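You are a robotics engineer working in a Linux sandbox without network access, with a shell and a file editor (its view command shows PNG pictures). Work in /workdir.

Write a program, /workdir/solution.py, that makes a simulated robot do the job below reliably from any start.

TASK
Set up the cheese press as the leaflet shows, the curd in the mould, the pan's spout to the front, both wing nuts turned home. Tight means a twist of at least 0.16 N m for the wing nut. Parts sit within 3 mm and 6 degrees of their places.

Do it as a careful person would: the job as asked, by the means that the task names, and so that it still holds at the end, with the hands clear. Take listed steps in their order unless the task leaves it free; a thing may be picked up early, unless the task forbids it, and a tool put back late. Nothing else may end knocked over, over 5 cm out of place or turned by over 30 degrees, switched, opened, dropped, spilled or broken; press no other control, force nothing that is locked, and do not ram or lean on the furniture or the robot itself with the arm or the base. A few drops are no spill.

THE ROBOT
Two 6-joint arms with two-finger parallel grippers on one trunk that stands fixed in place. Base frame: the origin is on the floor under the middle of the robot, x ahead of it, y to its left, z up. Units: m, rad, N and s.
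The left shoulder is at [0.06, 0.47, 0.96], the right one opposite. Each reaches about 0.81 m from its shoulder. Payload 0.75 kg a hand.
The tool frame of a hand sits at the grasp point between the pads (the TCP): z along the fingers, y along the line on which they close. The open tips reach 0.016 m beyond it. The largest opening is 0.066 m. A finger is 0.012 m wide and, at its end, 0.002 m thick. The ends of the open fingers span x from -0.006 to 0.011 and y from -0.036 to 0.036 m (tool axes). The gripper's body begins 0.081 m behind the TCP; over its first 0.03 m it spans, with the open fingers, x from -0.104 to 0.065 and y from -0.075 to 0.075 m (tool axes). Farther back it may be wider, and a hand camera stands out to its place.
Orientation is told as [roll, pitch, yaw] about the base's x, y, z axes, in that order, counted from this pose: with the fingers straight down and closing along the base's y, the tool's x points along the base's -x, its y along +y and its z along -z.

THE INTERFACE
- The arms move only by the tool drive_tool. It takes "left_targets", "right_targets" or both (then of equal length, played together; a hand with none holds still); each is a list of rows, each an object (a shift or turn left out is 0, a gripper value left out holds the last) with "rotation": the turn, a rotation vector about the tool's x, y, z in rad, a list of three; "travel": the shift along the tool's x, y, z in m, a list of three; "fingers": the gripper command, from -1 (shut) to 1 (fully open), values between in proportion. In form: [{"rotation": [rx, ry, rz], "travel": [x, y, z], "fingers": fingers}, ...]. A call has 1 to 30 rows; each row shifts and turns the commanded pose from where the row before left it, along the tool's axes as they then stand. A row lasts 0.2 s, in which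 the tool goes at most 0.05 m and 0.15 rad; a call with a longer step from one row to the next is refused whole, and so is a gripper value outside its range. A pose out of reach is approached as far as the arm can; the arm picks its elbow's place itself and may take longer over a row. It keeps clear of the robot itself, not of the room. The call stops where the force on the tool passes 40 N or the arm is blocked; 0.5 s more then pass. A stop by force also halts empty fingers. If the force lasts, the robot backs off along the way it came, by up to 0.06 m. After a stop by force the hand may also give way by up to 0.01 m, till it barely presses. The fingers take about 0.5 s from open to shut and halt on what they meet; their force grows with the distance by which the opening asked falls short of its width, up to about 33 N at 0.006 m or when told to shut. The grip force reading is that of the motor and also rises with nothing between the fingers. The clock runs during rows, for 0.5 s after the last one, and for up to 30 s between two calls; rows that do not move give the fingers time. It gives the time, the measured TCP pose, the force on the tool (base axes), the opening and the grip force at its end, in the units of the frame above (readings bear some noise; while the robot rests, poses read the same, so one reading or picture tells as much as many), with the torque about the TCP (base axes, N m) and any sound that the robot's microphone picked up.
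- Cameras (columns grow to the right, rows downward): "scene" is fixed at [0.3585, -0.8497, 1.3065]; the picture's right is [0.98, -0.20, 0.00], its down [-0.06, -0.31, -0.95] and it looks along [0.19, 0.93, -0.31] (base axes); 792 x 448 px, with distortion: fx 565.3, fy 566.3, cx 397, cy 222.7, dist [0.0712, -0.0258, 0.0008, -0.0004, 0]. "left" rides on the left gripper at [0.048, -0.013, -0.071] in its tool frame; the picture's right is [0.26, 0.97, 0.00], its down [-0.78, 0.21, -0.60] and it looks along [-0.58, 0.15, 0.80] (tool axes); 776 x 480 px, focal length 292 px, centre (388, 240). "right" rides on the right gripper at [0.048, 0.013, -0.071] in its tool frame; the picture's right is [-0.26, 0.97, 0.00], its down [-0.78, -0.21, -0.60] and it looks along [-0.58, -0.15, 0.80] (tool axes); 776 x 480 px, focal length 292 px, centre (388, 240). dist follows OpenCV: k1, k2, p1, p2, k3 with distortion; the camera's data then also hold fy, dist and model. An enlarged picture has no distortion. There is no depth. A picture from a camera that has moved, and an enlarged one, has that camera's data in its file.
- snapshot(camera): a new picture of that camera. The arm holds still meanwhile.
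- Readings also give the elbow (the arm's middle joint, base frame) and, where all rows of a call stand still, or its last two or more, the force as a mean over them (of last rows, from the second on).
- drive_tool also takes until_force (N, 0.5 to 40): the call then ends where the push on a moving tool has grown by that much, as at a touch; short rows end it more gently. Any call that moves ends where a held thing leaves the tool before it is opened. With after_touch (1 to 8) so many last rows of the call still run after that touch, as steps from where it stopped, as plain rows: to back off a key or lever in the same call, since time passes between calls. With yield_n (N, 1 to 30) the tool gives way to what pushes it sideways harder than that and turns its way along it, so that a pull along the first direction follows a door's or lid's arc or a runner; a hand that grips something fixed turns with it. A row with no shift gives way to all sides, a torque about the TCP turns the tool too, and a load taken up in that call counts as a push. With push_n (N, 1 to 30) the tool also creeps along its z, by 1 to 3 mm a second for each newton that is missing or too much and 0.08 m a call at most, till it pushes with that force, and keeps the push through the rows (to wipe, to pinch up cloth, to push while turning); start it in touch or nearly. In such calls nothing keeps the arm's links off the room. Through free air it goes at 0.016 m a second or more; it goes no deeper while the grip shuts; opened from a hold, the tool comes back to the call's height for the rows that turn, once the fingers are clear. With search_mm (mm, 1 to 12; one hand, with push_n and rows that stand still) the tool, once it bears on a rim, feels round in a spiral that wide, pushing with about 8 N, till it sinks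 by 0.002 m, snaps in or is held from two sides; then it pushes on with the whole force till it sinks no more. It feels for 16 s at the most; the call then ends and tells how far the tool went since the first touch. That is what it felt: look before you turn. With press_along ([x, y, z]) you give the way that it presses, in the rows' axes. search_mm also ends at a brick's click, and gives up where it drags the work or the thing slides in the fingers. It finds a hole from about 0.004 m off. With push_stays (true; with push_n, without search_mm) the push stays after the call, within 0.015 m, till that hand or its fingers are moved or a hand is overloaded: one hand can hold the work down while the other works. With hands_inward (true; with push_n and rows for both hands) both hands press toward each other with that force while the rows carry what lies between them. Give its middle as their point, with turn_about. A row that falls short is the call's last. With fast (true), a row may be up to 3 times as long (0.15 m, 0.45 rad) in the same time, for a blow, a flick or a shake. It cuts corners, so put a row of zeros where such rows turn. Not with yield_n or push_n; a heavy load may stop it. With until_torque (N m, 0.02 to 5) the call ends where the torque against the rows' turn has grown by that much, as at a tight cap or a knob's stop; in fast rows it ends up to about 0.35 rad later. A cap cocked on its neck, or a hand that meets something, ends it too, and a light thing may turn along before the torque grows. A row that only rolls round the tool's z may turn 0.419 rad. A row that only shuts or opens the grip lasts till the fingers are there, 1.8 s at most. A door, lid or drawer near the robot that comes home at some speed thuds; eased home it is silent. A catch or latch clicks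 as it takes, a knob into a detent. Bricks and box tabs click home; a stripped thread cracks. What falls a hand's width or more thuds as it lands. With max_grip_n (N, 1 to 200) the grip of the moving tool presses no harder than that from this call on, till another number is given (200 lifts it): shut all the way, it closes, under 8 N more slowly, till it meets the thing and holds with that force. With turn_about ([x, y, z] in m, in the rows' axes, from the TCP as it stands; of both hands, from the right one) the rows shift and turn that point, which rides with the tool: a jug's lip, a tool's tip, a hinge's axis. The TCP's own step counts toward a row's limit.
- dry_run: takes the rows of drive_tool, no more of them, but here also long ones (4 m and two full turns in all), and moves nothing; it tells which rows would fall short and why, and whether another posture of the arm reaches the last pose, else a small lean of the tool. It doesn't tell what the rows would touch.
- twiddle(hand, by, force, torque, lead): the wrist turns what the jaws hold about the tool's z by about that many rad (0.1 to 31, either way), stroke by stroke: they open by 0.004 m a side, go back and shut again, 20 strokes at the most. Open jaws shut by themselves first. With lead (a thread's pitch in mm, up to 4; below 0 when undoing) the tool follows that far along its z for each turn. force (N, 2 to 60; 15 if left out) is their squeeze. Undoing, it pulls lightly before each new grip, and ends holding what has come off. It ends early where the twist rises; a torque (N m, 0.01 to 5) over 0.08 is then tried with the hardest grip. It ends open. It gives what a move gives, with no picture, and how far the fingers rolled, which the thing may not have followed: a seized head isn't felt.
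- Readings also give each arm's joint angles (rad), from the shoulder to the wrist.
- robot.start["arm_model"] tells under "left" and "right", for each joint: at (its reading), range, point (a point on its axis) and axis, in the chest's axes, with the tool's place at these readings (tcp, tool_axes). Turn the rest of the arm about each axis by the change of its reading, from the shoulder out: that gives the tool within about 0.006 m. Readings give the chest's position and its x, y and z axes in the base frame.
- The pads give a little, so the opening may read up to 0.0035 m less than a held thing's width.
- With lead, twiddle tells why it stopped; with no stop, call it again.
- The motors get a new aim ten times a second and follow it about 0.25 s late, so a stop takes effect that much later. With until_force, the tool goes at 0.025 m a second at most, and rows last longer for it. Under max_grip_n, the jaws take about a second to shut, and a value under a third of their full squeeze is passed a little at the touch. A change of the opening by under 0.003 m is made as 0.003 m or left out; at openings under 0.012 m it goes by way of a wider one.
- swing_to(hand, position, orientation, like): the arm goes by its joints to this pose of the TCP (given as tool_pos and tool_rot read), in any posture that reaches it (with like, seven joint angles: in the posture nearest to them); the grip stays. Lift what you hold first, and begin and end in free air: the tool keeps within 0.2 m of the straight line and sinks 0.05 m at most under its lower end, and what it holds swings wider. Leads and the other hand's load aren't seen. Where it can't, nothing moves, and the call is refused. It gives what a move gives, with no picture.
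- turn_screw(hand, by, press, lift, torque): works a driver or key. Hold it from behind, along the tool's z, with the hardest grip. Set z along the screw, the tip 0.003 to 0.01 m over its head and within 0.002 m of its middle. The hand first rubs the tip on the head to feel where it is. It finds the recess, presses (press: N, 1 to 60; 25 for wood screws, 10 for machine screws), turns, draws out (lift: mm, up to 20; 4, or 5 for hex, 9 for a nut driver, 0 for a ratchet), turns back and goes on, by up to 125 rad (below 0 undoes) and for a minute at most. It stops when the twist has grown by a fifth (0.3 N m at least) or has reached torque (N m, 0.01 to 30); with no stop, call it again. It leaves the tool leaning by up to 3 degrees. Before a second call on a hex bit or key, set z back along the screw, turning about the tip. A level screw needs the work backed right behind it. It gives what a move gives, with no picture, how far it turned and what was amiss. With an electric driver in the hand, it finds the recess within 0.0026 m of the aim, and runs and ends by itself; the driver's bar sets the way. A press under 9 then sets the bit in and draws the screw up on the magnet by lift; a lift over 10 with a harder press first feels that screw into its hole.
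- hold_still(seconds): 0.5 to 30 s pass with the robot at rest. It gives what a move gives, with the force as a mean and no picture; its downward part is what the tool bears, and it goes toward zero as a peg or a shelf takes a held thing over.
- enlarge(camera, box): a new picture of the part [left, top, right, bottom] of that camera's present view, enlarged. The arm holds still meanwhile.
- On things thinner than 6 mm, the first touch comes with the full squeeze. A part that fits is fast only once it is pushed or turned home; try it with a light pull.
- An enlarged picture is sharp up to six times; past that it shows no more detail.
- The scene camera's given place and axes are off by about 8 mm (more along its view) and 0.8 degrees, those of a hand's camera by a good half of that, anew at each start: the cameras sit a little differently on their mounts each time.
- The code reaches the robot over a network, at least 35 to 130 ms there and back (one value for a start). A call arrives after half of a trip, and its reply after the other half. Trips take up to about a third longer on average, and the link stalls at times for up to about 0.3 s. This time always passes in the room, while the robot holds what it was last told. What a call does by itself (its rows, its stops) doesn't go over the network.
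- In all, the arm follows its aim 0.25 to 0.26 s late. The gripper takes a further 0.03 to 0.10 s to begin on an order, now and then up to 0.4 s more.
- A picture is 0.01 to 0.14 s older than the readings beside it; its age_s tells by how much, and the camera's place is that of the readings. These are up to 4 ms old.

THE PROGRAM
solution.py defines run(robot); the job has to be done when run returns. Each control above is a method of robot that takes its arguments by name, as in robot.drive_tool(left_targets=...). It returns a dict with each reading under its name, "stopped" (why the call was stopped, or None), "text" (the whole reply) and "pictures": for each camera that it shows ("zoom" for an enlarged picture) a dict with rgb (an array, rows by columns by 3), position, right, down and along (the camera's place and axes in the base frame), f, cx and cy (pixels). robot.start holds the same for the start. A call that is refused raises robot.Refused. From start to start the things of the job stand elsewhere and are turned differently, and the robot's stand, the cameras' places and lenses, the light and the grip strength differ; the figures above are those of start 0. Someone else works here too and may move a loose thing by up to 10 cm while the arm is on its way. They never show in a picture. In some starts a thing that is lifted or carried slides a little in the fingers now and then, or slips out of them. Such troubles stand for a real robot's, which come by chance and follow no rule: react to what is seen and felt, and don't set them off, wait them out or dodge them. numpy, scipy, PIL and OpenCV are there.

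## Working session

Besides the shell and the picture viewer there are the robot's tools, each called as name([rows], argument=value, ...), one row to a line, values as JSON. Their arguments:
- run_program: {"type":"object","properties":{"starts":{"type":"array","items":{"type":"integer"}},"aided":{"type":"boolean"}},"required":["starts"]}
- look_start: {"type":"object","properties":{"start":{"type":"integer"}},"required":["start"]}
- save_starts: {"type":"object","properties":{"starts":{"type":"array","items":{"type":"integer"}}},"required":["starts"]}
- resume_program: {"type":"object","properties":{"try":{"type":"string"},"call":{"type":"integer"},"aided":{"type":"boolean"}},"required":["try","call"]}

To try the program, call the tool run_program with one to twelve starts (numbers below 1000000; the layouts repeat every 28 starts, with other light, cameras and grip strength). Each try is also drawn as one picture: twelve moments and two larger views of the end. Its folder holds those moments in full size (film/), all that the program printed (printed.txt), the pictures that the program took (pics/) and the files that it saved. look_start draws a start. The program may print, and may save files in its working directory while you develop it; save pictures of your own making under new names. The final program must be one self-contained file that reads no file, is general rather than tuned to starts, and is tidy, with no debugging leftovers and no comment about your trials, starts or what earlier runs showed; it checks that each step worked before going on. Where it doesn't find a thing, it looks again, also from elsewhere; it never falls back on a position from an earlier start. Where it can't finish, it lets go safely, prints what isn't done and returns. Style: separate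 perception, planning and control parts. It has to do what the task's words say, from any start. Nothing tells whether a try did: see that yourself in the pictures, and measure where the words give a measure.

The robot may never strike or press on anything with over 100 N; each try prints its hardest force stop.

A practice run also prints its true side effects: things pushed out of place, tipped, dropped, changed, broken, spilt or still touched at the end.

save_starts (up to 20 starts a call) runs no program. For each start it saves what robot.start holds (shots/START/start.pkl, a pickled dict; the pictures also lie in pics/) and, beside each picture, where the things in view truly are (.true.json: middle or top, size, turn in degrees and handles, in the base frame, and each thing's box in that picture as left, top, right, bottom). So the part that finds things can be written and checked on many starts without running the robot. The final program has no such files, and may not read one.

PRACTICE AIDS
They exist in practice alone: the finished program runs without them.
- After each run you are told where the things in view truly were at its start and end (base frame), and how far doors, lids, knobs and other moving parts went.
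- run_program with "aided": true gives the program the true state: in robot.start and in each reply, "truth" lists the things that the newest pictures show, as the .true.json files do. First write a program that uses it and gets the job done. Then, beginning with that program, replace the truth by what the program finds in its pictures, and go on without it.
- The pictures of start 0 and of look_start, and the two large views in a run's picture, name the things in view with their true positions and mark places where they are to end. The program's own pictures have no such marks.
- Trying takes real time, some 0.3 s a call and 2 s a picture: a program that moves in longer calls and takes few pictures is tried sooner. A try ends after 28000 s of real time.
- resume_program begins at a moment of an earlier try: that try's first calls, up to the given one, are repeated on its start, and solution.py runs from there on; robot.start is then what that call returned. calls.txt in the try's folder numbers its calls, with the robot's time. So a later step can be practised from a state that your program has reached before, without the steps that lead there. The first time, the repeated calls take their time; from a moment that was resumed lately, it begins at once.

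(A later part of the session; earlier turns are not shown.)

```bash
cd /workdir && cat src/a_geometry.py src/b_models.py
```

```text
"""Sets up the cheese press as its leaflet shows.

The file has these parts:
  GEOMETRY    poses, the arms' kinematics and the shapes of the hand and of the parts
  PERCEPTION  calibration of the arms and cameras, finding and measuring the parts
  PLANNING    grasps, regrasps, free paths and a working place for the press
  CONTROL     precise moves of the soft arms
  THE JOB     the leaflet's steps, each checked before the next

Lengths are in metres, but in millimetres in the tables of shapes. A pose is a 4 x 4 matrix.
"""
import copy
import functools
import itertools
import math
from dataclasses import dataclass, field

import cv2
import numpy as np
from numpy.linalg import inv as invert
from numpy.linalg import norm
from scipy.ndimage import distance_transform_edt, map_coordinates
from scipy.sparse import csr_matrix
from scipy.sparse.csgraph import dijkstra
from scipy.spatial import ConvexHull
from scipy.spatial.distance import cdist
from scipy.spatial.transform import Rotation

# ======================================================================================
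# GEOMETRY
# ======================================================================================

MM = 0.001
DEG = math.pi / 180
X, Y, Z = np.eye(3)
HOME = np.eye(4)


class Trouble(Exception):
    """A step did not work."""


def unit(v):
    return v / np.maximum(norm(v, axis=-1, keepdims=True), 1e-12)


def wrap(angle, period=2 * math.pi):
    return (angle + period / 2) % period - period / 2


def shift(offset):
    offset = np.asarray(offset, float)
    pose = np.tile(HOME, offset.shape[:-1] + (1, 1))
    pose[..., :3, 3] = offset
    return pose


def turn(axis, angle=1.0):
    vector = np.asarray(angle, float)[..., None] * axis
    pose = np.tile(HOME, vector.shape[:-1] + (1, 1))
    pose[..., :3, :3] = Rotation.from_rotvec(vector.reshape(-1, 3)).as_matrix().reshape(pose[..., :3, :3].shape)
    return pose


def nudge(step):
    """The pose of a shift and a rotation vector."""
    return shift(step[..., :3]) @ turn(step[..., 3:])


def difference(a, b):
    """The shift and the rotation vector that lead from pose a to pose b, in the axes of a."""
    step = invert(a) @ b
    spin = Rotation.from_matrix(step[..., :3, :3].reshape(-1, 3, 3)).as_rotvec()
    return np.concatenate([step[..., :3, 3], spin.reshape(step.shape[:-2] + (3,))], -1)


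def carry(pose, points):
    """Takes points from the frame of a pose to the frame in which the pose is given."""
    points = np.asarray(points, float)
    if points.ndim == 1:
        return pose[..., :3, :3] @ points + pose[..., :3, 3]
    return points @ np.swapaxes(pose[..., :3, :3], -1, -2) + pose[..., None, :3, 3]


def place_of(pose):
    return pose[..., :3, 3]


def heading(pose, axis=0):
    return np.arctan2(pose[..., 1, axis], pose[..., 0, axis])


def slant(pose):
    """The angle between the z axis of a pose and the vertical."""
    return np.arccos(np.clip(pose[..., 2, 2], -1, 1))


def levelled(pose):
    return shift(place_of(pose)) @ turn(Z, heading(pose))


def leaning(azimuth, lean, spin=0.0):
    """A hand whose fingers point down, lean toward an azimuth and are spun about their length."""
    return turn(Z, azimuth) @ turn(Y, math.pi - np.asarray(lean)) @ turn(Z, spin)


def combinations(*values):
    return [grid.ravel() for grid in np.meshgrid(*values, indexing="ij")]


def circle(count):
    return np.arange(count) * 2 * math.pi / count


# ---- Kinematics: waist, shoulder, elbow, forearm roll, wrist bend, wrist roll ----------

UPPER_ARM = np.array([0.05955, 0.0, 0.3])
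FOREARM = 0.3
WRIST_TO_TCP = 0.1997
JOINT_RANGE = np.array([[-3.054, -1.815, 0.035, -3.054, -1.832, -3.054],
                        [3.054, 1.221, 3.106, 3.054, 2.199, 3.054]])


def link_poses(shoulder, q):
    """The poses of the upper arm, the forearm, the wrist and the tool."""
    upper = shift(shoulder) @ turn(Z, q[..., 0]) @ turn(Y, q[..., 1])
    fore = upper @ shift(UPPER_ARM) @ turn(Y, q[..., 2])
    wrist = fore @ shift(FOREARM * Z) @ turn(Z, q[..., 3]) @ turn(Y, q[..., 4])
    return upper, fore, wrist, wrist @ turn(Z, q[..., 5]) @ shift(WRIST_TO_TCP * Z)


def tool_pose(shoulder, q):
    return link_poses(shoulder, q)[3]


def joint_angles(shoulder, tool):
    """The posture with the elbow up that gives a tool pose; NaN where it is out of reach."""
    wrist = place_of(tool) - WRIST_TO_TCP * tool[..., :3, 2] - shoulder
    upper, crook = norm(UPPER_ARM), math.atan2(UPPER_ARM[0], UPPER_ARM[2])
    cosine = ((wrist ** 2).sum(-1) - upper ** 2 - FOREARM ** 2) / (2 * upper * FOREARM)
    bend = np.arccos(np.clip(cosine, -1, 1))
    waist = np.arctan2(wrist[..., 1], wrist[..., 0])
    lift = (np.arctan2(norm(wrist[..., :2], axis=-1), wrist[..., 2]) - crook
            - np.arctan2(FOREARM * np.sin(bend), upper + FOREARM * np.cos(bend)))
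    rest = invert(turn(Z, waist) @ turn(Y, lift + bend + crook)) @ tool
    q = np.stack([waist, lift, bend + crook, np.arctan2(rest[..., 1, 2], rest[..., 0, 2]),
                  slant(rest), np.arctan2(rest[..., 2, 1], -rest[..., 2, 0])], -1)
    return np.where((abs(cosine) < 1)[..., None], q, np.nan)


# ---- Solids: each tells its edges, what it hides and how far points are from it --------

def along_lines(starts, ends, step):
    """Points along line segments, and the direction at each."""
    counts = np.maximum(1, np.round(norm(ends - starts, axis=1) / step)).astype(int)
    line = np.repeat(np.arange(len(starts)), counts)
    share = (np.arange(len(line)) - np.repeat(np.cumsum(counts) - counts, counts) + 0.5) / counts[line]
    return starts[line] + share[:, None] * (ends - starts)[line], unit(ends - starts)[line]


def along_ring(radius, centre, step):
    angle = circle(max(12, round(2 * math.pi * radius / step)))
    outward = np.stack([np.cos(angle), np.sin(angle), 0 * angle], 1)
    return centre + radius * outward, np.cross(Z, outward)


def joined(pieces):
    return tuple(np.concatenate(column) for column in zip(*pieces))


class Lathe:
    """A solid turned about an upright axis; the profile lists (r, z) anticlockwise."""
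    CELL = 0.25 * MM

    def __init__(self, profile, at=(0, 0, 0)):
        self.a = np.array(profile, float) * MM
        self.b = np.roll(self.a, -1, axis=0)
        self.table_start = np.array([0, self.a[:, 1].min() - 0.03])
        self.at = np.array(at, float) * MM
        self.corners = np.concatenate([along_ring(r, self.at + z * Z, 1)[0] for r, z in self.a])

    def edges(self, eye, step):
        pieces = [along_ring(r, self.at + z * Z, step) for r, z in self.a if r > 0]
        eye = eye - self.at
        for (r0, z0), (r1, z1) in zip(self.a, self.b):
            if z1 - z0 > 2 * MM and r0 + r1 > 0:
                cosine = (r0 + (r1 - r0) * (eye[2] - z0) / (z1 - z0)) / max(norm(eye[:2]), 1e-9)
                if abs(cosine) < 1:
                    angle = math.atan2(eye[1], eye[0]) + np.array([-1, 1]) * math.acos(cosine)
                    out = np.stack([np.cos(angle), np.sin(angle), 0 * angle], 1)
                    pieces.append(along_lines(self.at + r0 * out + z0 * Z, self.at + r1 * out + z1 * Z, step))
        return joined(pieces)

    def skin(self, step):
        """Points all over the surface."""
        profile = np.r_[self.a, along_lines(self.a, self.b, step)[0]]
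        return np.concatenate([along_ring(r, self.at + z * Z, step)[0] for r, z in profile if r > 0])

    def entry(self, eye, rays):
        """The multiple of each ray at which it first meets the solid."""
        eye = eye - self.at
        (r0, z0), (r1, z1) = self.a.T[:, :, None], self.b.T[:, :, None]
        rise, flare = np.where(z1 == z0, 1e-7, z1 - z0), r1 - r0
        u0, u1 = r0 * rise + flare * (eye[2] - z0), flare * rays[:, 2]
        a = rise ** 2 * (rays[:, :2] ** 2).sum(1) - u1 ** 2
        b = rise ** 2 * (rays[:, :2] @ eye[:2]) - u0 * u1
        c = rise ** 2 * (eye[:2] @ eye[:2]) - u0 ** 2
        with np.errstate(all="ignore"):
            t = (np.array([-1, 1])[:, None, None] * np.sqrt(b * b - a * c) - b) / a
            t = np.where(z1 == z0, (z0 - eye[2]) / rays[:, 2], t)
            r = np.hypot(eye[0] + t * rays[:, 0], eye[1] + t * rays[:, 1])
            share = ((r - r0) * flare + (eye[2] + t * rays[:, 2] - z0) * rise) / (flare ** 2 + rise ** 2)
            return np.where((t > 0) & (share >= 0) & (share <= 1) & (r0 + r1 > 0), t, np.inf).min((0, 1))

    def table(self):
        """Signed distances from the profile, by radius and height."""
        inside = np.zeros(np.int32((self.a.max(0) - self.table_start + 0.03) / self.CELL), np.uint8)
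        cv2.fillPoly(inside, [np.int32(np.rint((self.a - self.table_start)[:, ::-1] / self.CELL))], 1)
        return np.float32(distance_transform_edt(1 - inside) - distance_transform_edt(inside)) * self.CELL

    def distance(self, points):
        x, y, z = (points - self.at).T
        row, column = np.sqrt(x * x + y * y) / self.CELL, (z - self.table_start[1]) / self.CELL
        i, j = np.minimum(row, len(self.table) - 1), column.clip(0, self.table.shape[1] - 1)
        return self.table[np.int32(i + 0.5), np.int32(j + 0.5)] + np.sqrt((row - i) ** 2 + (column - j) ** 2) * self.CELL


class Hull:
    """A convex solid round the given corners."""

    def __init__(self, corners):
        self.corners = np.array(corners, float) * MM
        hull = ConvexHull(self.corners)
        self.planes = np.unique(hull.equations.round(7), axis=0)
        ends, normals = [], []
        for face, neighbours in enumerate(hull.neighbors):
            for corner, other in enumerate(neighbours):
                pair = hull.equations[[face, other], :3]
                if other > face and pair[0] @ pair[1] < 0.9999:
                    ends.append(self.corners[np.delete(hull.simplices[face], corner)])
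                    normals.append(pair)
        self.ends, self.normals = np.array(ends), np.array(normals)
        self.sharp = (self.normals[:, 0] * self.normals[:, 1]).sum(1) < math.cos(50 * DEG)

    def edges(self, eye, step):
        facing = np.einsum("efi,ei->ef", self.normals, eye - self.ends[:, 0]) > 0
        shown = (facing[:, 0] != facing[:, 1]) | (facing[:, 0] & self.sharp)
        return along_lines(self.ends[shown, 0], self.ends[shown, 1], step)

    def skin(self, step):
        spans = zip(self.corners.min(0), self.corners.max(0))
        grid = np.stack(combinations(*[np.arange(low + step / 2, high, step) for low, high in spans]), 1)
        heights = grid @ self.planes[:, :3].T + self.planes[:, 3]
        near = (heights < 0).all(1)[:, None] & (heights > -step)
        faces = (grid[:, None] - heights[..., None] * self.planes[:, :3])[near]
        faces = faces[self.distance(faces) < 1e-6]
        return np.r_[self.corners, along_lines(self.ends[:, 0], self.ends[:, 1], step)[0], faces]

    def entry(self, eye, rays):
        speed = self.planes[:, :3] @ rays.T
        t = -(self.planes @ np.append(eye, 1))[:, None] / np.where(speed == 0, 1e-12, speed)
        first, last = np.where(speed < 0, t, 0).max(0), np.where(speed >= 0, t, np.inf).min(0)
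        return np.where(first < last, first, np.inf)

    def distance(self, points):
        return (self.planes[:, :3] @ points.T + self.planes[:, 3:]).max(0)


def box(xs, ys, zs):
    return Hull(list(itertools.product(xs, ys, zs)))


def slab(length, width, z0, z1, rounding):
    arc = [(length / 2 - rounding * (1 - math.cos(a)), width / 2 - rounding * (1 - math.sin(a)))
           for a in np.linspace(0, math.pi / 2, 4)]
    return Hull([(x * i, y * j, z) for x, y in arc for i in (-1, 1) for j in (-1, 1) for z in (z0, z1)])


class Placed:
    """A solid or a shape at a pose."""

    def __init__(self, shape, pose):
        self.shape, self.pose, self.inverse = shape, pose, invert(pose)
        self.corners = carry(pose, shape.corners)

    def edges(self, eye, step):
        points, directions = self.shape.edges(carry(self.inverse, eye), step)
        return carry(self.pose, points), directions @ self.pose[:3, :3].T

    def entry(self, eye, rays):
        return self.shape.entry(carry(self.inverse, eye), rays @ self.pose[:3, :3])

    def distance(self, points):
        return self.shape.distance(carry(self.inverse, points))


class Shape:
    """Solids that make one body, with the rims of drilled holes as (radius, x, y, z)."""

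    def __init__(self, *solids, holes=()):
        self.solids, self.holes = solids, np.array(holes, float) * MM
        self.corners = np.concatenate([solid.corners for solid in solids])
        self.low, self.high = self.corners.min(0), self.corners.max(0)
        self.centre = (self.low + self.high) / 2
        self.radius = norm(self.corners - self.centre, axis=1).max()
        self.is_round = len(solids) == 1 and isinstance(solids[0], Lathe)

    def edges(self, eye, step):
        return joined([solid.edges(eye, step) for solid in self.solids]
                      + [along_ring(hole[0], hole[1:], step) for hole in self.holes])

    def entry(self, eye, rays):
        first = np.full(len(rays), np.inf)
        near = norm(np.cross(unit(rays), self.centre - eye), axis=1) < self.radius
        if near.any():
            first[near] = np.min([solid.entry(eye, rays[near]) for solid in self.solids], 0)
        return first

    def distance(self, points):
        return np.min([solid.distance(points) for solid in self.solids], 0)

    def skin(self, step):
        return np.concatenate([solid.skin(step) for solid in self.solids])

    def hull(self):
        return Hull(self.corners / MM)


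# ---- The hand, in the tool frame --------------------------------------------------------

FULL_OPENING = 0.066
PICTURE_SIZE, FOCAL_LENGTH = np.array([776, 480]), 292.0
CAMERA_MOUNT = {"left": nudge(np.array([0.04806, -0.01282, -0.07036, -0.54401, -0.4187, 1.26392])),
                "right": nudge(np.array([0.04806, 0.01274, -0.07101, -0.44755, -0.5824, 1.75929]))}
FINGER_TIP = np.array([3.9, 0, 16.1]) * MM

# A finger's corners as (x, distance out from the jaw, z).
FINGER_BLADE = ([(x, out, 16.1) for x in (-1.1, 8.9) for out in (0, 2)]
                + [(x, out, -40) for x in (-21.3, 19.6) for out in (5.6, 26.2)])
FINGER_ROOT = [(x, out, z) for x, z in ((-21, -38), (19, -38), (-28, -62), (31, -52), (22, -84), (-26, -84))
               for out in (5, 33)]
FINGER_EDGES = np.array([[(8.59, 2.05, 16.1), (18.04, 21.88, -30)], [(8.9, 0, 16.1), (17.53, 5.05, -30)],
                         [(-1.12, 0, 16.06), (-21.27, 5.52, -40)], [(8.9, 0, 16.1), (-1.12, 0, 16.06)],
                         [(2.35, 1.88, -1.25), (7.74, 5.05, -30)], [(2.35, 1.88, -1.25), (-11.16, 5.52, -40)]])
HAND_BODY = [box((-30, 28), (-75, 75), (-110, -81)), box((-105, -45), (-23, 23), (-132, -81)),
             box((42, 65), (-26, 26), (-100, -72)), box((-45, 30), (-30, 30), (-200, -110))]
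FOREARM_BODY = Shape(box((-40, 40), (-45, 45), (-40, 330)))
HAND_CORNERS = np.concatenate([solid.corners for solid in HAND_BODY])


def both_fingers(corners, opening):
    return [(np.array(corners) + [0, opening / MM / 2, 0]) * [1, side, 1] for side in (1, -1)]


@functools.lru_cache(64)
def fingers_shape(opening):
    return Shape(*[Hull(corners) for piece in (FINGER_BLADE, FINGER_ROOT) for corners in both_fingers(piece, opening)])


def hand_shape(opening):
    return Shape(*fingers_shape(opening).solids, *HAND_BODY)


class FingerEdges:
    """The sharp edges of the open fingers, which the hand's camera always sees."""
    centre, radius, is_round = np.array([0, 0, -0.01]), 0.04, False

    def __init__(self, opening):
        self.lines = np.concatenate(both_fingers(FINGER_EDGES, opening)) * MM

    def edges(self, _eye, step):
        return along_lines(self.lines[:, 0], self.lines[:, 1], step)

    @staticmethod
    def entry(_eye, rays):
        return np.full(len(rays), np.inf)


# ---- The parts; each stands on the origin of its frame ----------------------------------

ROD_X, ROD_TOP, BAR_TOP = 0.095, 0.235, 0.1715
WING = [(8, 2.7), (17.9, 8.1), (23, 18.3), (22.5, 21.1), (18.8, 24.2), (15.5, 23.9), (8, 15)]

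PLINTH, PLINTH_ROOM = slab(240, 160, 2, 28, 12), Shape(slab(280, 200, -10, 60, 30))
PLINTH_RIM = along_lines(*PLINTH.ends[(PLINTH.ends[..., 2] < 3 * MM).all(1)].swapaxes(0, 1), 8 * MM)[0] + 5 * MM * Z
RODS = [Lathe([(0, 0), (7.2, 0), (7.2, 6.5), (3.8, 6.5), (3.8, 206), (3, 207), (0, 207)], (x, 0, 28)) for x in (-95, 95)]
PEGS = [Lathe([(0, 0), (3.5, 0), (3.5, 7), (1.5, 9.5), (0, 9.5)], (x, y, 28)) for x in (-45.7, 45.7) for y in (-45.7, 45.7)]
RESTS = Shape(*[box((-18, 18), (y - 8, y + 8), (10, 18)) for y in (-20, -85)])
STAKES = Shape(*[Lathe([(0, 0), (3.5, 0), (3.5, 16), (0, 16)], (0, y, 10)) for y in (50, 110)])
UPRIGHT, ON_ITS_SIDE, UPSIDE_DOWN = turn(X, np.array([0, 90, 180]) * DEG)


@dataclass(eq=False)
class Kind:
    """A kind of thing. Its shape repeats after a turn by the period (0: round), and if reversible, upside down."""
    name: str
    material: str
    shape: Shape
    period: float = 0.0
    reversible: bool = False
    rests: tuple = (UPRIGHT,)


BASE = Kind("base", "wood", Shape(PLINTH, *RODS, *PEGS), math.pi)
PAN = Kind("pan", "pale", Shape(
    Lathe([(0, 0), (60, 0), (60, 18), (57.4, 18), (56.4, 17), (56.4, 3.5), (0, 3.5)]),
    box((-9, -7), (-88, -59), (1.5, 14.4)), box((7, 9), (-88, -59), (1.5, 14.4)), box((-7, 7), (-88, -59), (1.5, 4))),
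    2 * math.pi)
GRID = Kind("grid", "green", Shape(
    Lathe([(0, 0), (55.6, 0), (55.6, 5), (45.1, 5), (45.1, 11), (42.8, 11), (40.8, 8.8), (40.8, 5), (0, 5)]),
    box((49, 53), (-10, 10), (5, 34))), 2 * math.pi)
MOULD = Kind("mould", "pale", Shape(Lathe([(36.4, 0), (40.1, 0), (40.1, 75), (37.7, 75), (36.4, 74)])),
             rests=(UPRIGHT, ON_ITS_SIDE))
CURD = Kind("curd", "curd", Shape(Lathe([(0, 0), (29, 0), (32, 4), (32, 51), (28, 55), (0, 55)])), reversible=True,
            rests=(UPRIGHT, ON_ITS_SIDE))
FOLLOWER = Kind("follower", "blue", Shape(Lathe([(0, 0), (35.8, 0), (35.8, 10), (9, 10), (9, 26), (7, 28), (0, 28)])))
PUSHER = Kind("pusher", "wood", Shape(
    Lathe([(11, 0), (18, 0), (18, 50), (6, 50), (6, 62), (4, 64), (0, 64), (0, 21), (9.7, 21), (9.7, 1.5)])),
    rests=(UPRIGHT, ON_ITS_SIDE))
BAR = Kind("bar", "wood", Shape(slab(232, 36, 0, 20, 6), holes=[(5, -95, 0, 20), (5, 95, 0, 20), (6.5, 0, 0, 20)]),
           math.pi, reversible=True)
SPRING = Kind("spring", "coil", Shape(Lathe([(6.3, 0.4), (8.7, 0.4), (8.7, 39.6), (6.3, 39.6)])), reversible=True,
              rests=(UPRIGHT, ON_ITS_SIDE))
WASHER = Kind("washer", "dark", Shape(Lathe([(5.3, 0), (14, 0), (14, 5), (5.3, 5), (4.55, 4.2), (4.55, 0.8)])), reversible=True)
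NUT = Kind("nut", "brass", Shape(Lathe([(4.3, 0), (10, 0), (10, 14), (4.3, 14), (3.7, 13.4), (3.7, 0.6)]),
                                 *[Hull([(side * x, y, z) for x, z in WING for y in (-2, 2)]) for side in (-1, 1)]),
           math.pi, rests=(UPRIGHT, ON_ITS_SIDE))
BOARD = Kind("board", "board", Shape(slab(270, 320, 0, 10, 15)), math.pi)
```

```bash
cd /workdir && cat src/c_vision.py src/f_world.py
```

```text
# ======================================================================================
# PERCEPTION
# ======================================================================================

class View:
    """A picture and the pose of the camera that took it."""

    def __init__(self, picture, pose):
        self.rgb = np.ascontiguousarray(picture["rgb"], np.uint8)
        self.focal, self.centre = picture["f"], np.array([picture["cx"], picture["cy"]]) - PIXEL_CENTRE
        self.size = np.array(self.rgb.shape[1::-1])
        self.pose = pose
        self.blockers = []
        self._blurred = {}

    @property
    def eye(self):
        return place_of(self.pose)

    def seen_from(self, frame):
        """The same picture with another frame for its world."""
        view = copy.copy(self)
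        view.pose = invert(frame) @ self.pose
        view.blockers = [(shape, invert(frame) @ pose) for shape, pose in self.blockers]
        return view

    def behind(self, *bodies):
        view = copy.copy(self)
        view.blockers = [*self.blockers, *bodies]
        return view

    def repainted(self, rgb):
        view = copy.copy(self)
        view.rgb, view._blurred = np.uint8(rgb), {}
        return view

    def project(self, points):
        local = carry(invert(self.pose), points)
        depth = np.maximum(local[..., 2], 1e-3)
        return local[..., :2] / depth[..., None] * self.focal + self.centre, depth

    def rays(self, pixels):
        flat = (pixels - self.centre) / self.focal
        return np.concatenate([flat, np.ones_like(flat[..., :1])], -1) @ self.pose[:3, :3].T

    def on_level(self, pixels, height):
        rays = self.rays(pixels)
        return self.eye + rays * (height - self.eye[2]) / np.minimum(rays[..., 2:], -1e-3)

    def frames(self, pixels, margin=2):
        return ((pixels >= margin) & (pixels < self.size - 1 - margin)).all(-1)

    def shows(self, points, bodies=()):
        """Which points lie in the picture with neither the fingers nor a body in front."""
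        pixels, depth = self.project(points)
        shown = self.frames(pixels) & (depth > NEAREST_SHOWN)
        for shape, pose in itertools.chain(self.blockers, bodies):
            if shown.any():
                eye = carry(invert(pose), self.eye)
                rays = (points[shown] - self.eye) @ pose[:3, :3]
                shown[shown] = shape.entry(eye, rays) > 1 - 0.6 * MM / norm(rays, axis=1)
        return shown

    def colours(self, pixels, blur=1.0):
        """The colours at a table of pixels."""
        level = max(0, round(2 * math.log2(blur)))
        if level not in self._blurred:
            self._blurred[level] = cv2.GaussianBlur(np.float32(self.rgb), (0, 0), 0.7 * 2 ** (level / 2))
        return cv2.remap(self._blurred[level], np.float32(pixels), None, cv2.INTER_LINEAR,
                         borderMode=cv2.BORDER_REPLICATE)


def blank_view(pose):
    """What a hand camera would frame from a pose."""
    return View({"rgb": np.zeros((*PICTURE_SIZE[::-1], 3), np.uint8), "f": FOCAL_LENGTH,
                 "cx": PICTURE_SIZE[0] / 2, "cy": PICTURE_SIZE[1] / 2}, pose)


TONES = np.float32([[0.2, 0.3, 0.1], [1.5, -1.5, 0], [0, 1.2, -1.2]]).T
PIXEL_CENTRE, NEAREST_SHOWN = 0.5, 0.04


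def coil_outlines(views, pose):
    """Where views show a spring's coils from the side: copies in which their stripes make up a solid cylinder."""
    for view in views:
        ends, depth = view.project(carry(pose, np.outer([0, SPRING.shape.high[2]], Z)))
        pitch, scale = (ends[1] - ends[0]) / 8, view.focal / depth.mean() * MM
        if max(8, 2.8 * scale) < norm(pitch) < 100:
            blur = max(0.7, 0.15 * scale)
            grey = np.log(cv2.GaussianBlur(np.float32(view.rgb).mean(2), (0, 0), blur) + 20)
            stripes = np.float32(abs(np.dstack(np.gradient(grey)[::-1]) @ unit(pitch)) * blur)
            for operation, length in ((cv2.MORPH_CLOSE, 0.6), (cv2.MORPH_OPEN, 1.25)):
                half = np.int32(np.rint(length * pitch))
                line = cv2.line(np.zeros(2 * abs(half[::-1]) + 1, np.uint8), abs(half) - half, abs(half) + half, 1)
                stripes = cv2.morphologyEx(stripes, operation, line)
            yield view.repainted(np.dstack([255 * stripes ** 2 / (stripes ** 2 + 0.01)] * 3))


# ---- Fitting a shape's edges to pictures ----------------------------------------------

@dataclass
class EdgeTrace:
    """Contrast across the expected edges of a body, sampled along their normals."""
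    gain: np.ndarray
    stride: np.ndarray
    contrast: np.ndarray
    weight: np.ndarray

    SAMPLES = 9

    def peaks(self):
        """Where contrast peaks (in strides off the expected edge), and how strongly."""
        before, here, after = self.contrast[:, :-2], self.contrast[:, 1:-1], self.contrast[:, 2:]
        peak = (here > before) & (here >= after)
        offset = np.where(peak, 0.5 * (before - after) / np.minimum(before - 2 * here + after, -1e-9), 0)
        return np.arange(1 - self.SAMPLES, self.SAMPLES) + offset, peak * here ** 2 / (here ** 2 + 0.05 ** 2)


def visible_edges(view, shape, pose, others=(), step=None):
    eye = carry(invert(pose), view.eye)
    step = step or min(shape.radius / 20, max(0.1, norm(eye - shape.centre) - shape.radius) * 12 / view.focal)
    points, directions = shape.edges(eye, step)
    points, directions = carry(pose, points), directions @ pose[:3, :3].T
    shown = view.shows(points, [(shape, pose), *others])
    return points[shown], directions[shown]


def trace_edges(view, points, directions, pivot, reach):
    pixels, depth = view.project(points)
    tangent = view.project(points + 0.1 * MM * directions)[0] - pixels
    weight = np.minimum(1, norm(tangent, axis=1) * depth / (0.1 * MM * view.focal))
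    tangent = unit(tangent)
    normal = tangent[:, ::-1] * [1, -1]
    stride = max(0.7, reach * view.focal / np.median(depth) / (EdgeTrace.SAMPLES - 1))
    across = np.arange(-EdgeTrace.SAMPLES - 1, EdgeTrace.SAMPLES + 2) * stride
    table = pixels[:, None] + across[:, None] * normal[:, None]
    colours = np.array([view.colours(table + k * max(1.5, stride) * tangent[:, None], stride) for k in (-1, 0, 1)])
    left, middle, right = colours / np.exp(np.log(colours[1] + 20).mean(1, keepdims=True)) @ TONES
    mean = (left + middle + right) / 3
    contrast = norm(mean[:, 2:] - mean[:, :-2], axis=2) - 0.5 * norm(left - right, axis=2)[:, 1:-1]
    local = np.c_[normal * view.focal, -(normal * (pixels - view.centre)).sum(1)] / depth[:, None]
    pull = local @ view.pose[:3, :3].T / stride
    gain = np.c_[pull, np.cross(points - place_of(pivot), pull)].reshape(-1, 2, 3) @ pivot[:3, :3]
    return EdgeTrace(gain.reshape(-1, 6), stride * depth / view.focal, np.maximum(contrast, 0), weight)


def trace_body(views, shape, pose, pivot, reach, others=(), step=None):
    traces = []
    for view in views:
        points, directions = visible_edges(view, shape, pose, others, step)
        if len(points) > 5:
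            traces.append(vars(trace_edges(view, points, directions, pivot, reach)).values())
    return EdgeTrace(*joined(traces)) if traces else None


def matched_edges(trace, step, tolerance):
    """For each point the offset of the most likely edge, and the trust in it."""
    offsets, strength = trace.peaks()
    likelihood = strength * np.exp(-0.5 * ((offsets - (trace.gain @ step)[:, None]) / tolerance) ** 2)
    best = likelihood.argmax(1)[:, None]
    return np.take_along_axis(offsets, best, 1)[:, 0], np.take_along_axis(likelihood, best, 1)[:, 0] * trace.weight


def best_jump(trace, spread):
    """The one of many trial steps that lays the most edges on contrast."""
    limit = np.minimum(2.5 * spread, (trace.SAMPLES - 1) / np.maximum(np.percentile(abs(trace.gain), 90, axis=0), 1e-9))
    trials = np.random.default_rng(0).uniform(-1, 1, (1200, 6)) * limit
    trials[:400] *= np.linspace(0, 1, 400)[:, None]
    keep = slice(None, None, 1 + len(trace.gain) // 600)
    worth = np.pad(trace.contrast[keep] / (trace.contrast[keep] + 0.1) * trace.weight[keep, None], ((0, 0), (1, 1)))
    column = np.clip(np.rint(trials @ trace.gain[keep].T) + trace.SAMPLES + 1, 0, worth.shape[1] - 1).astype(int)
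    return trials[worth[np.arange(len(worth)), column].sum(1).argmax()]


def fit_pose(views, shape, pose, spread, reaches, pivot=None, others=()):
    """Moves a body until its edges lie on those in the pictures.

    The spread tells how far off the pose may be along and about the axes of the pivot; the reaches how
    far edges are looked for, round by round. Returns the pose and the share of edges that were found.
    """
    pivot = shift(carry(pose, shape.centre)) if pivot is None else pivot
    spread, held = np.maximum(spread, 1e-6), invert(pivot) @ pose
    total, support = np.zeros(6), 0.0
    if shape is SPRING.shape:
        views = [*coil_outlines(views, pose), *views]
    for number, reach in enumerate(reaches):
        moved = pivot @ nudge(total)
        trace = trace_body(views, shape, moved @ held, moved, reach, others)
        if trace is None:
            return pose, 0.0
        step = best_jump(trace, spread) if number == 0 else np.zeros(6)
        for tolerance in (2.5, 2.0, 1.5, 1.2, 1.0):
            offset, trust = matched_edges(trace, step, tolerance)
            weighted = trace.gain.T * trust * min(60 / len(trust), 0.4)
            step = np.linalg.solve(weighted @ trace.gain + np.diag(spread ** -2), weighted @ offset - total / spread ** 2)
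        total = difference(pivot, moved @ nudge(step))
        support = matched_edges(trace, step, 1.2)[1].sum() / trace.weight.sum()
    fitted = pivot @ nudge(total) @ held
    return fitted @ turn(Z, -difference(pose, fitted)[5] * shape.is_round), support


def seek_pose(views, shape, pose, spread, reaches, pivot=None, others=()):
    """Like fit_pose; where that finds few edges, it is tried again from guesses round the first."""
    best = fit_pose(views, shape, pose, spread, reaches, pivot, others)
    if best[1] < 0.5 and reaches[0] > 5 * MM:
        pivot = shift(carry(pose, shape.centre)) if pivot is None else pivot
        for step in np.random.default_rng(0).choice([-1.5, 0, 1.5], (8, 6)) * spread:
            guess = pivot @ nudge(step) @ invert(pivot)
            other = fit_pose(views, shape, guess @ pose, spread, reaches, guess @ pivot, others)
            best = other if other[1] > best[1] + 0.04 else best
    return best


# ---- What is known of the workplace ------------------------------------------------------

@dataclass(eq=False)
class Thing:
    kind: Kind
    pose: np.ndarray

    @property
    def body(self):
        return self.kind.shape, self.pose

    @property
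    def centre(self):
        return carry(self.pose, self.kind.shape.centre)

    @property
    def corners(self):
        return carry(self.pose, self.kind.shape.corners)

    def distance(self, points):
        return self.kind.shape.distance(carry(invert(self.pose), points))


@dataclass
class Load:
    """A held thing: its pose in the tool frame and its width there; its pose when it last slid, and how well it was seen."""
    thing: Thing
    pose: np.ndarray
    width: float
    anchor: np.ndarray = None
    support: float = 0.5


class World:
    """The counter, the things on it and the backdrop: the leaflet and whatever else stands behind the work."""
    BACKDROP_SLOPE = 0.4

    def __init__(self, height):
        self.height, self.things, self.fixtures = height, [], []
        self.seated = {}
        self.front, self.side = None, None
        self.chart, self.backdrop = None, None

    def all(self, kind):
        return [thing for thing in self.things if thing.kind is kind]

    @property
    def base(self):
        return self.all(BASE)[0]

    @property
    def press(self):
        return [self.base, *self.seated.values()]

    def part(self, kind):
        return next(part for part in self.press if part.kind is kind)

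    def move_press(self, pose):
        """Takes the parts that are seated along with the base."""
        for part in self.seated.values():
            part.pose = levelled(pose) @ invert(self.base.pose) @ part.pose
        self.base.pose = levelled(pose)

    def with_pose(self, thing, pose):
        """A copy in which one thing stands elsewhere."""
        world = copy.copy(self)
        world.things = [Thing(other.kind, pose) if other is thing else other for other in self.things]
        return world

    def bodies(self, without=()):
        return [thing.body for thing in self.things if thing not in without] + self.fixtures

    def hiding(self, shots, things):
        """The bodies that may hide some things in pictures; a camera's own load is among the shot's blockers."""
        return self.bodies([*things, *self.all(BOARD), *[shot.arm.load.thing for shot in shots if shot.arm.load]])

    def ground(self, points):
        """The height of the counter, board, rest or plinth under points."""
        points = np.atleast_2d(points)
        floors = [board.body for board in self.all(BOARD)] + [(PLINTH, base.pose) for base in self.all(BASE)]
        heights = np.full(len(points), self.height)
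        for shape, pose in floors + [body for body in self.fixtures if body[0] is RESTS]:
            top = shape.corners[:, 2].max()
            probes = carry(invert(pose), points) * [1, 1, 0] + (top - MM) * Z
            heights = np.where(shape.distance(probes) < 0, np.maximum(heights, self.height + top), heights)
        return heights

    def room_behind(self, points):
        """How far points are from the backdrop."""
        if self.backdrop is None:
            return np.ones(len(points))
        sheared = points[:, :2] - np.outer(points[:, 2] - self.height, [self.BACKDROP_SLOPE, 0])
        return map_coordinates(self.backdrop, self.chart.pixel(sheared).T[::-1], order=0, mode="nearest")

    def has_room_for(self, thing):
        """Whether a thing could be there: near the boards, before the backdrop and in no other thing."""
        centre = thing.centre[None]
        for other in self.things:
            solid = {BOARD: None, BASE: PLINTH}.get(other.kind, other.kind.shape.hull)
            if solid and Placed(solid, other.pose).distance(centre)[0] < (-5 if other.kind is BASE else 6) * MM:
                return False
        if self.backdrop is None:
            return centre[0, 0] < 0.7
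        return (self.room_behind(centre)[0] > -0.05 and centre[0, 0] > self.front - 0.02
                and min(board.distance(centre)[0] for board in self.all(BOARD)) < 0.22)

    def chart_counter(self, survey):
        """Finds the counter's edges, which are a little beyond the boards, and the backdrop."""
        self.chart, dark = survey.chart, survey.share("dark", 0)
        spots = np.dstack([self.chart.spots, np.full(self.chart.spots.shape[:2], self.height + 5 * MM)])
        x, y = spots[:, 0, 0], spots[0, :, 1]
        near, self.side = np.min([board.corners[:, :2].min(0) for board in self.all(BOARD)], 0)
        beyond = (np.median(dark[:, abs(y) < 0.3], axis=1) < 0.5) & (x < near - 0.01)
        self.front = np.clip(x[beyond].max(initial=0), near - 0.045, near - 0.012)
        known = np.min([thing.distance(spots.reshape(-1, 3)) for thing in self.things], 0).reshape(dark.shape) < 8 * MM
        behind = np.outer(x > min(board.centre[0] for board in self.all(BOARD)) + 0.135, y > self.side - 0.07)
        foreign = cv2.morphologyEx(np.uint8((dark < 0.25) & behind & ~known), cv2.MORPH_OPEN, np.ones((15, 15)))
        foreign = cv2.morphologyEx(np.maximum.accumulate(foreign, 0), cv2.MORPH_CLOSE, np.ones((1, 41)))
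        self.backdrop = (distance_transform_edt(1 - foreign) - distance_transform_edt(foreign)) * self.chart.cell

    def chart_fixtures(self, survey):
        """One of the boards carries two rests and two stakes."""
        wood = survey.share("wood", 20 * MM)
        marks = np.array([solid.corners.mean(0) for solid in STAKES.solids + RESTS.solids])
        marks = np.r_[marks[:2], marks[2:] + 16 * MM * X, marks[2:] - 16 * MM * X]
        poses = [board.pose @ turn(Z, angle) for board in self.all(BOARD) for angle in (0, math.pi)]
        pose = max(poses, key=lambda pose: np.median(map_coordinates(wood, survey.chart.pixel(carry(pose, marks)).T[::-1])))
        self.fixtures = [(RESTS, pose), (STAKES, pose)]


SURE, DOUBTFUL = 0.48, 0.25


def best_heading(views, shape, pose, angles, others=()):
    """Of some turns of a round thing about its axis, the one at which the pictures show its spout, tab or wings."""
    feature, turned = Shape(*shape.solids[1:]), pose @ turn(Z, angles)
    traces = [trace_body(views, feature, pose, pose, 4 * MM, [(shape, pose), *others], 2 * MM) for pose in turned]
    scores = np.array([matched_edges(trace, np.zeros(6), 1.2)[1].sum() / (trace.weight.sum() + 10) if trace else 0
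                       for trace in traces])
    return turned[(np.roll(scores, 1) + 2 * scores + np.roll(scores, -1)).argmax()]


def measure_afresh(world, shots, kind, pose):
    """Fits a thing from a rough guess; returns it with the share of its edges that were found."""
    shape, centre = kind.shape, carry(pose, kind.shape.centre)
    ground = world.ground(centre)[0]
    pose = shift((ground - world.height) * Z) @ pose
    views, others = best_views(shots, np.array([*centre[:2], ground + 0.01]), 5), world.bodies(world.all(BOARD))
    propped = world.ground(carry(pose, shape.corners * 1.1)).max() > ground and kind not in (BASE, BOARD)
    tilt = 10 * DEG if propped or slant(pose) > 1 else 1 * DEG
    reach = np.clip(shape.radius / 4, 6 * MM, 12 * MM)
    spread = np.r_[reach / 2, reach / 2, 4 * MM if propped else 1 * MM, tilt, tilt, 10 * DEG]
    pose, support = fit_pose(views, shape, pose, spread, [reach, reach / 2, 3 * MM], others=others)
    if kind.period == 2 * math.pi:
        pose = best_heading(views, shape, pose, circle(120), others)
    pose, support = fit_pose(views, shape, pose, spread / 2, np.array([4, 2, 1.5]) * MM, others=others)
    shown, whole = (sum(len(visible_edges(view, shape, pose, hiding)[0]) for view in views) for hiding in (others, ()))
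    return Thing(kind, pose), support * min(1, len(views) / 2, 1.5 * shown / max(whole, 1))


def search(world, survey, kind, near=None):
    """Things of a kind that are not yet known, with their support: first the sure ones, then the doubtful."""
    doubtful = []
    for _, pose in sorted(survey.guesses(kind), key=lambda guess: -guess[0]):
        guess = Thing(kind, pose)
        if world.has_room_for(guess) and (near is None or norm(guess.centre[:2] - near[:2]) < 0.2):
            thing, support = measure_afresh(world, survey.shots, kind, pose)
            if support > SURE and world.has_room_for(thing):
                yield thing, support
            else:
                doubtful.append((thing, support))
            if len(doubtful) > 0.6 / kind.shape.radius:
                break
    for thing, support in sorted(doubtful, key=lambda find: -find[1])[:4]:
        if support > DOUBTFUL and world.has_room_for(thing):
            yield thing, support


# ---- Keeping track of things ---------------------------------------------------------------

SEEN, FAINT = 0.3, 0.22


def doubt(across, upward, tilt, spin):
    """How far a pose may be off, from millimetres and degrees."""
    return np.array([across * MM, across * MM, upward * MM, tilt * DEG, tilt * DEG, spin * DEG])


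def narrowing(reach):
    """Search widths that halve down to a millimetre."""
    return [*reach * MM / 2.0 ** np.arange(math.ceil(math.log2(reach))), MM]


def measure_thing(world, shots, thing, spread, reach, enough=SEEN):
    """Corrects the pose of a thing from pictures; false if they do not show it there.

    The pan's heading hangs on its shiny spout alone, so it is left to best_heading. A spring's outline
    tells neither its tilt nor its distance.
    """
    sight = unit(thing.centre - shots[-1].eye)
    middle = shift(carry(thing.pose, thing.kind.shape.centre * Z)) @ turn(Z, math.atan2(sight[1], sight[0]))
    spread = spread * {PAN: [1, 1, 1, 1, 1, 0], SPRING: [sight[2] ** 4, 1, 0.3, 0, 0, 1]}.get(thing.kind, 1)
    pose, support = seek_pose(shots, *thing.body, spread, narrowing(reach), middle, world.hiding(shots, [thing]))
    if support > enough:
        thing.pose = pose
    return support > enough


def measure_on_guide(world, shots, thing, way):
    """Finds a thing that was let go over its seat: there, or hung up on its way down; false if it is not seen."""
    others, fits = world.hiding(shots, [thing]), []
    for lift in np.arange(0, way + 6 * MM, 6 * MM):
        pose = shift(lift * Z) @ thing.pose
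        spread = doubt(2, 1.5, 5 if lift else 2, 3 * (thing.kind is not PAN))
        pose, support = fit_pose(shots, thing.kind.shape, pose, spread, narrowing(5), shift(place_of(pose)), others)
        fits.append((pose, support - 0.06 * (lift > 0)))
        if support > SURE:
            break
    pose, support = max(fits, key=lambda fit: fit[1])
    if support > FAINT:
        thing.pose = pose
    return support > FAINT


def fit_press(world, shots, spread, reach, pivot=None):
    """The pose of the base, fitted with all that is seated on it; None if the pictures do not show it there."""
    whole = Shape(*[Placed(part.kind.shape, invert(world.base.pose) @ part.pose) for part in world.press])
    pose, support = seek_pose(shots, whole, world.base.pose, spread, narrowing(reach), pivot, world.hiding(shots, world.press))
    return pose if support > SEEN else None


def measure_press(world, shots, spread, reach, pivot=None):
    """Corrects the pose of the press; false if the pictures do not show it there."""
    pose = fit_press(world, shots, spread, reach, pivot)
    if pose is not None:
        world.move_press(pose)
    return pose is not None


def registered(world, shot):
    """A picture with its camera shifted so that the rods lie where they are thought to be; None if it misses them."""
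    pose = fit_press(world, [shot], doubt(2.5, 2.5, 0, 0), 7)
    if pose is None:
        return None
    pose, _ = fit_pose([shot], BASE.shape, pose, np.array([0.7, 0.3, 0, 0, 0, 0]) * MM, narrowing(2), shot.pose,
                       world.hiding([shot], [world.base]))
    return shot.seen_from(pose @ invert(world.base.pose))


def measure_nut(world, shot, nut):
    """Corrects the place of the press at one rod, and the height and heading of the nut on it."""
    if not measure_press(world, [shot], doubt(1.5, 1, 0, 0), 4):
        return False
    nut.pose = best_heading([shot], *nut.body, circle(60) / 2 - 90 * DEG)
    return measure_thing(world, [shot], nut, doubt(0.1, 0.7, 0, 3), 2)


def measure_load(shots, tool, load):
    """Corrects the pose of a thing in the fingers; false if it is not seen."""
    shape, views, pivot = load.thing.kind.shape, [shot.seen_from(tool) for shot in shots], shift(FINGER_TIP - 4 * MM * Z)
    scale, guess = np.repeat([MM, DEG], 3), load.pose if load.anchor is None else load.anchor
    if load.thing.kind is SPRING:
        scale = scale * [1, 0, 1, 0, 1, 0]
    pose, support = fit_pose(views, shape, guess, scale * [2, 1, 2, 2, 4, 2], narrowing(3), pivot)
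    slid = load.anchor is None
    if support < max(SEEN, 0.9 * load.support):
        other = seek_pose(views, shape, load.pose, scale * [5, 1, 5, 3, 10, 3], narrowing(10), pivot)
        if other[1] > support + 0.05:
            (pose, support), slid = other, True
    if support > FAINT:
        load.pose, load.anchor, load.support = pose, pose if slid else guess, support
    return support > FAINT


def lettering(shot, base, side):
    """How much busier the middle of a long side of the plinth is than its ends."""
    x, z = np.meshgrid(np.arange(-100, 100, 0.4), np.arange(9, 18, 0.4))
    points = carry(base.pose, np.stack([x, np.full_like(x, side * 80), z], -1) * MM)
    strip = shot.colours(shot.project(points)[0]).mean((0, 2))
    busy = abs(np.log(strip / np.convolve(strip, np.ones(15) / 15, "same")))
    return np.median(busy[abs(x[0]) < 48]) / np.median(busy[(abs(x[0]) > 60) & (abs(x[0]) < 95)])
```

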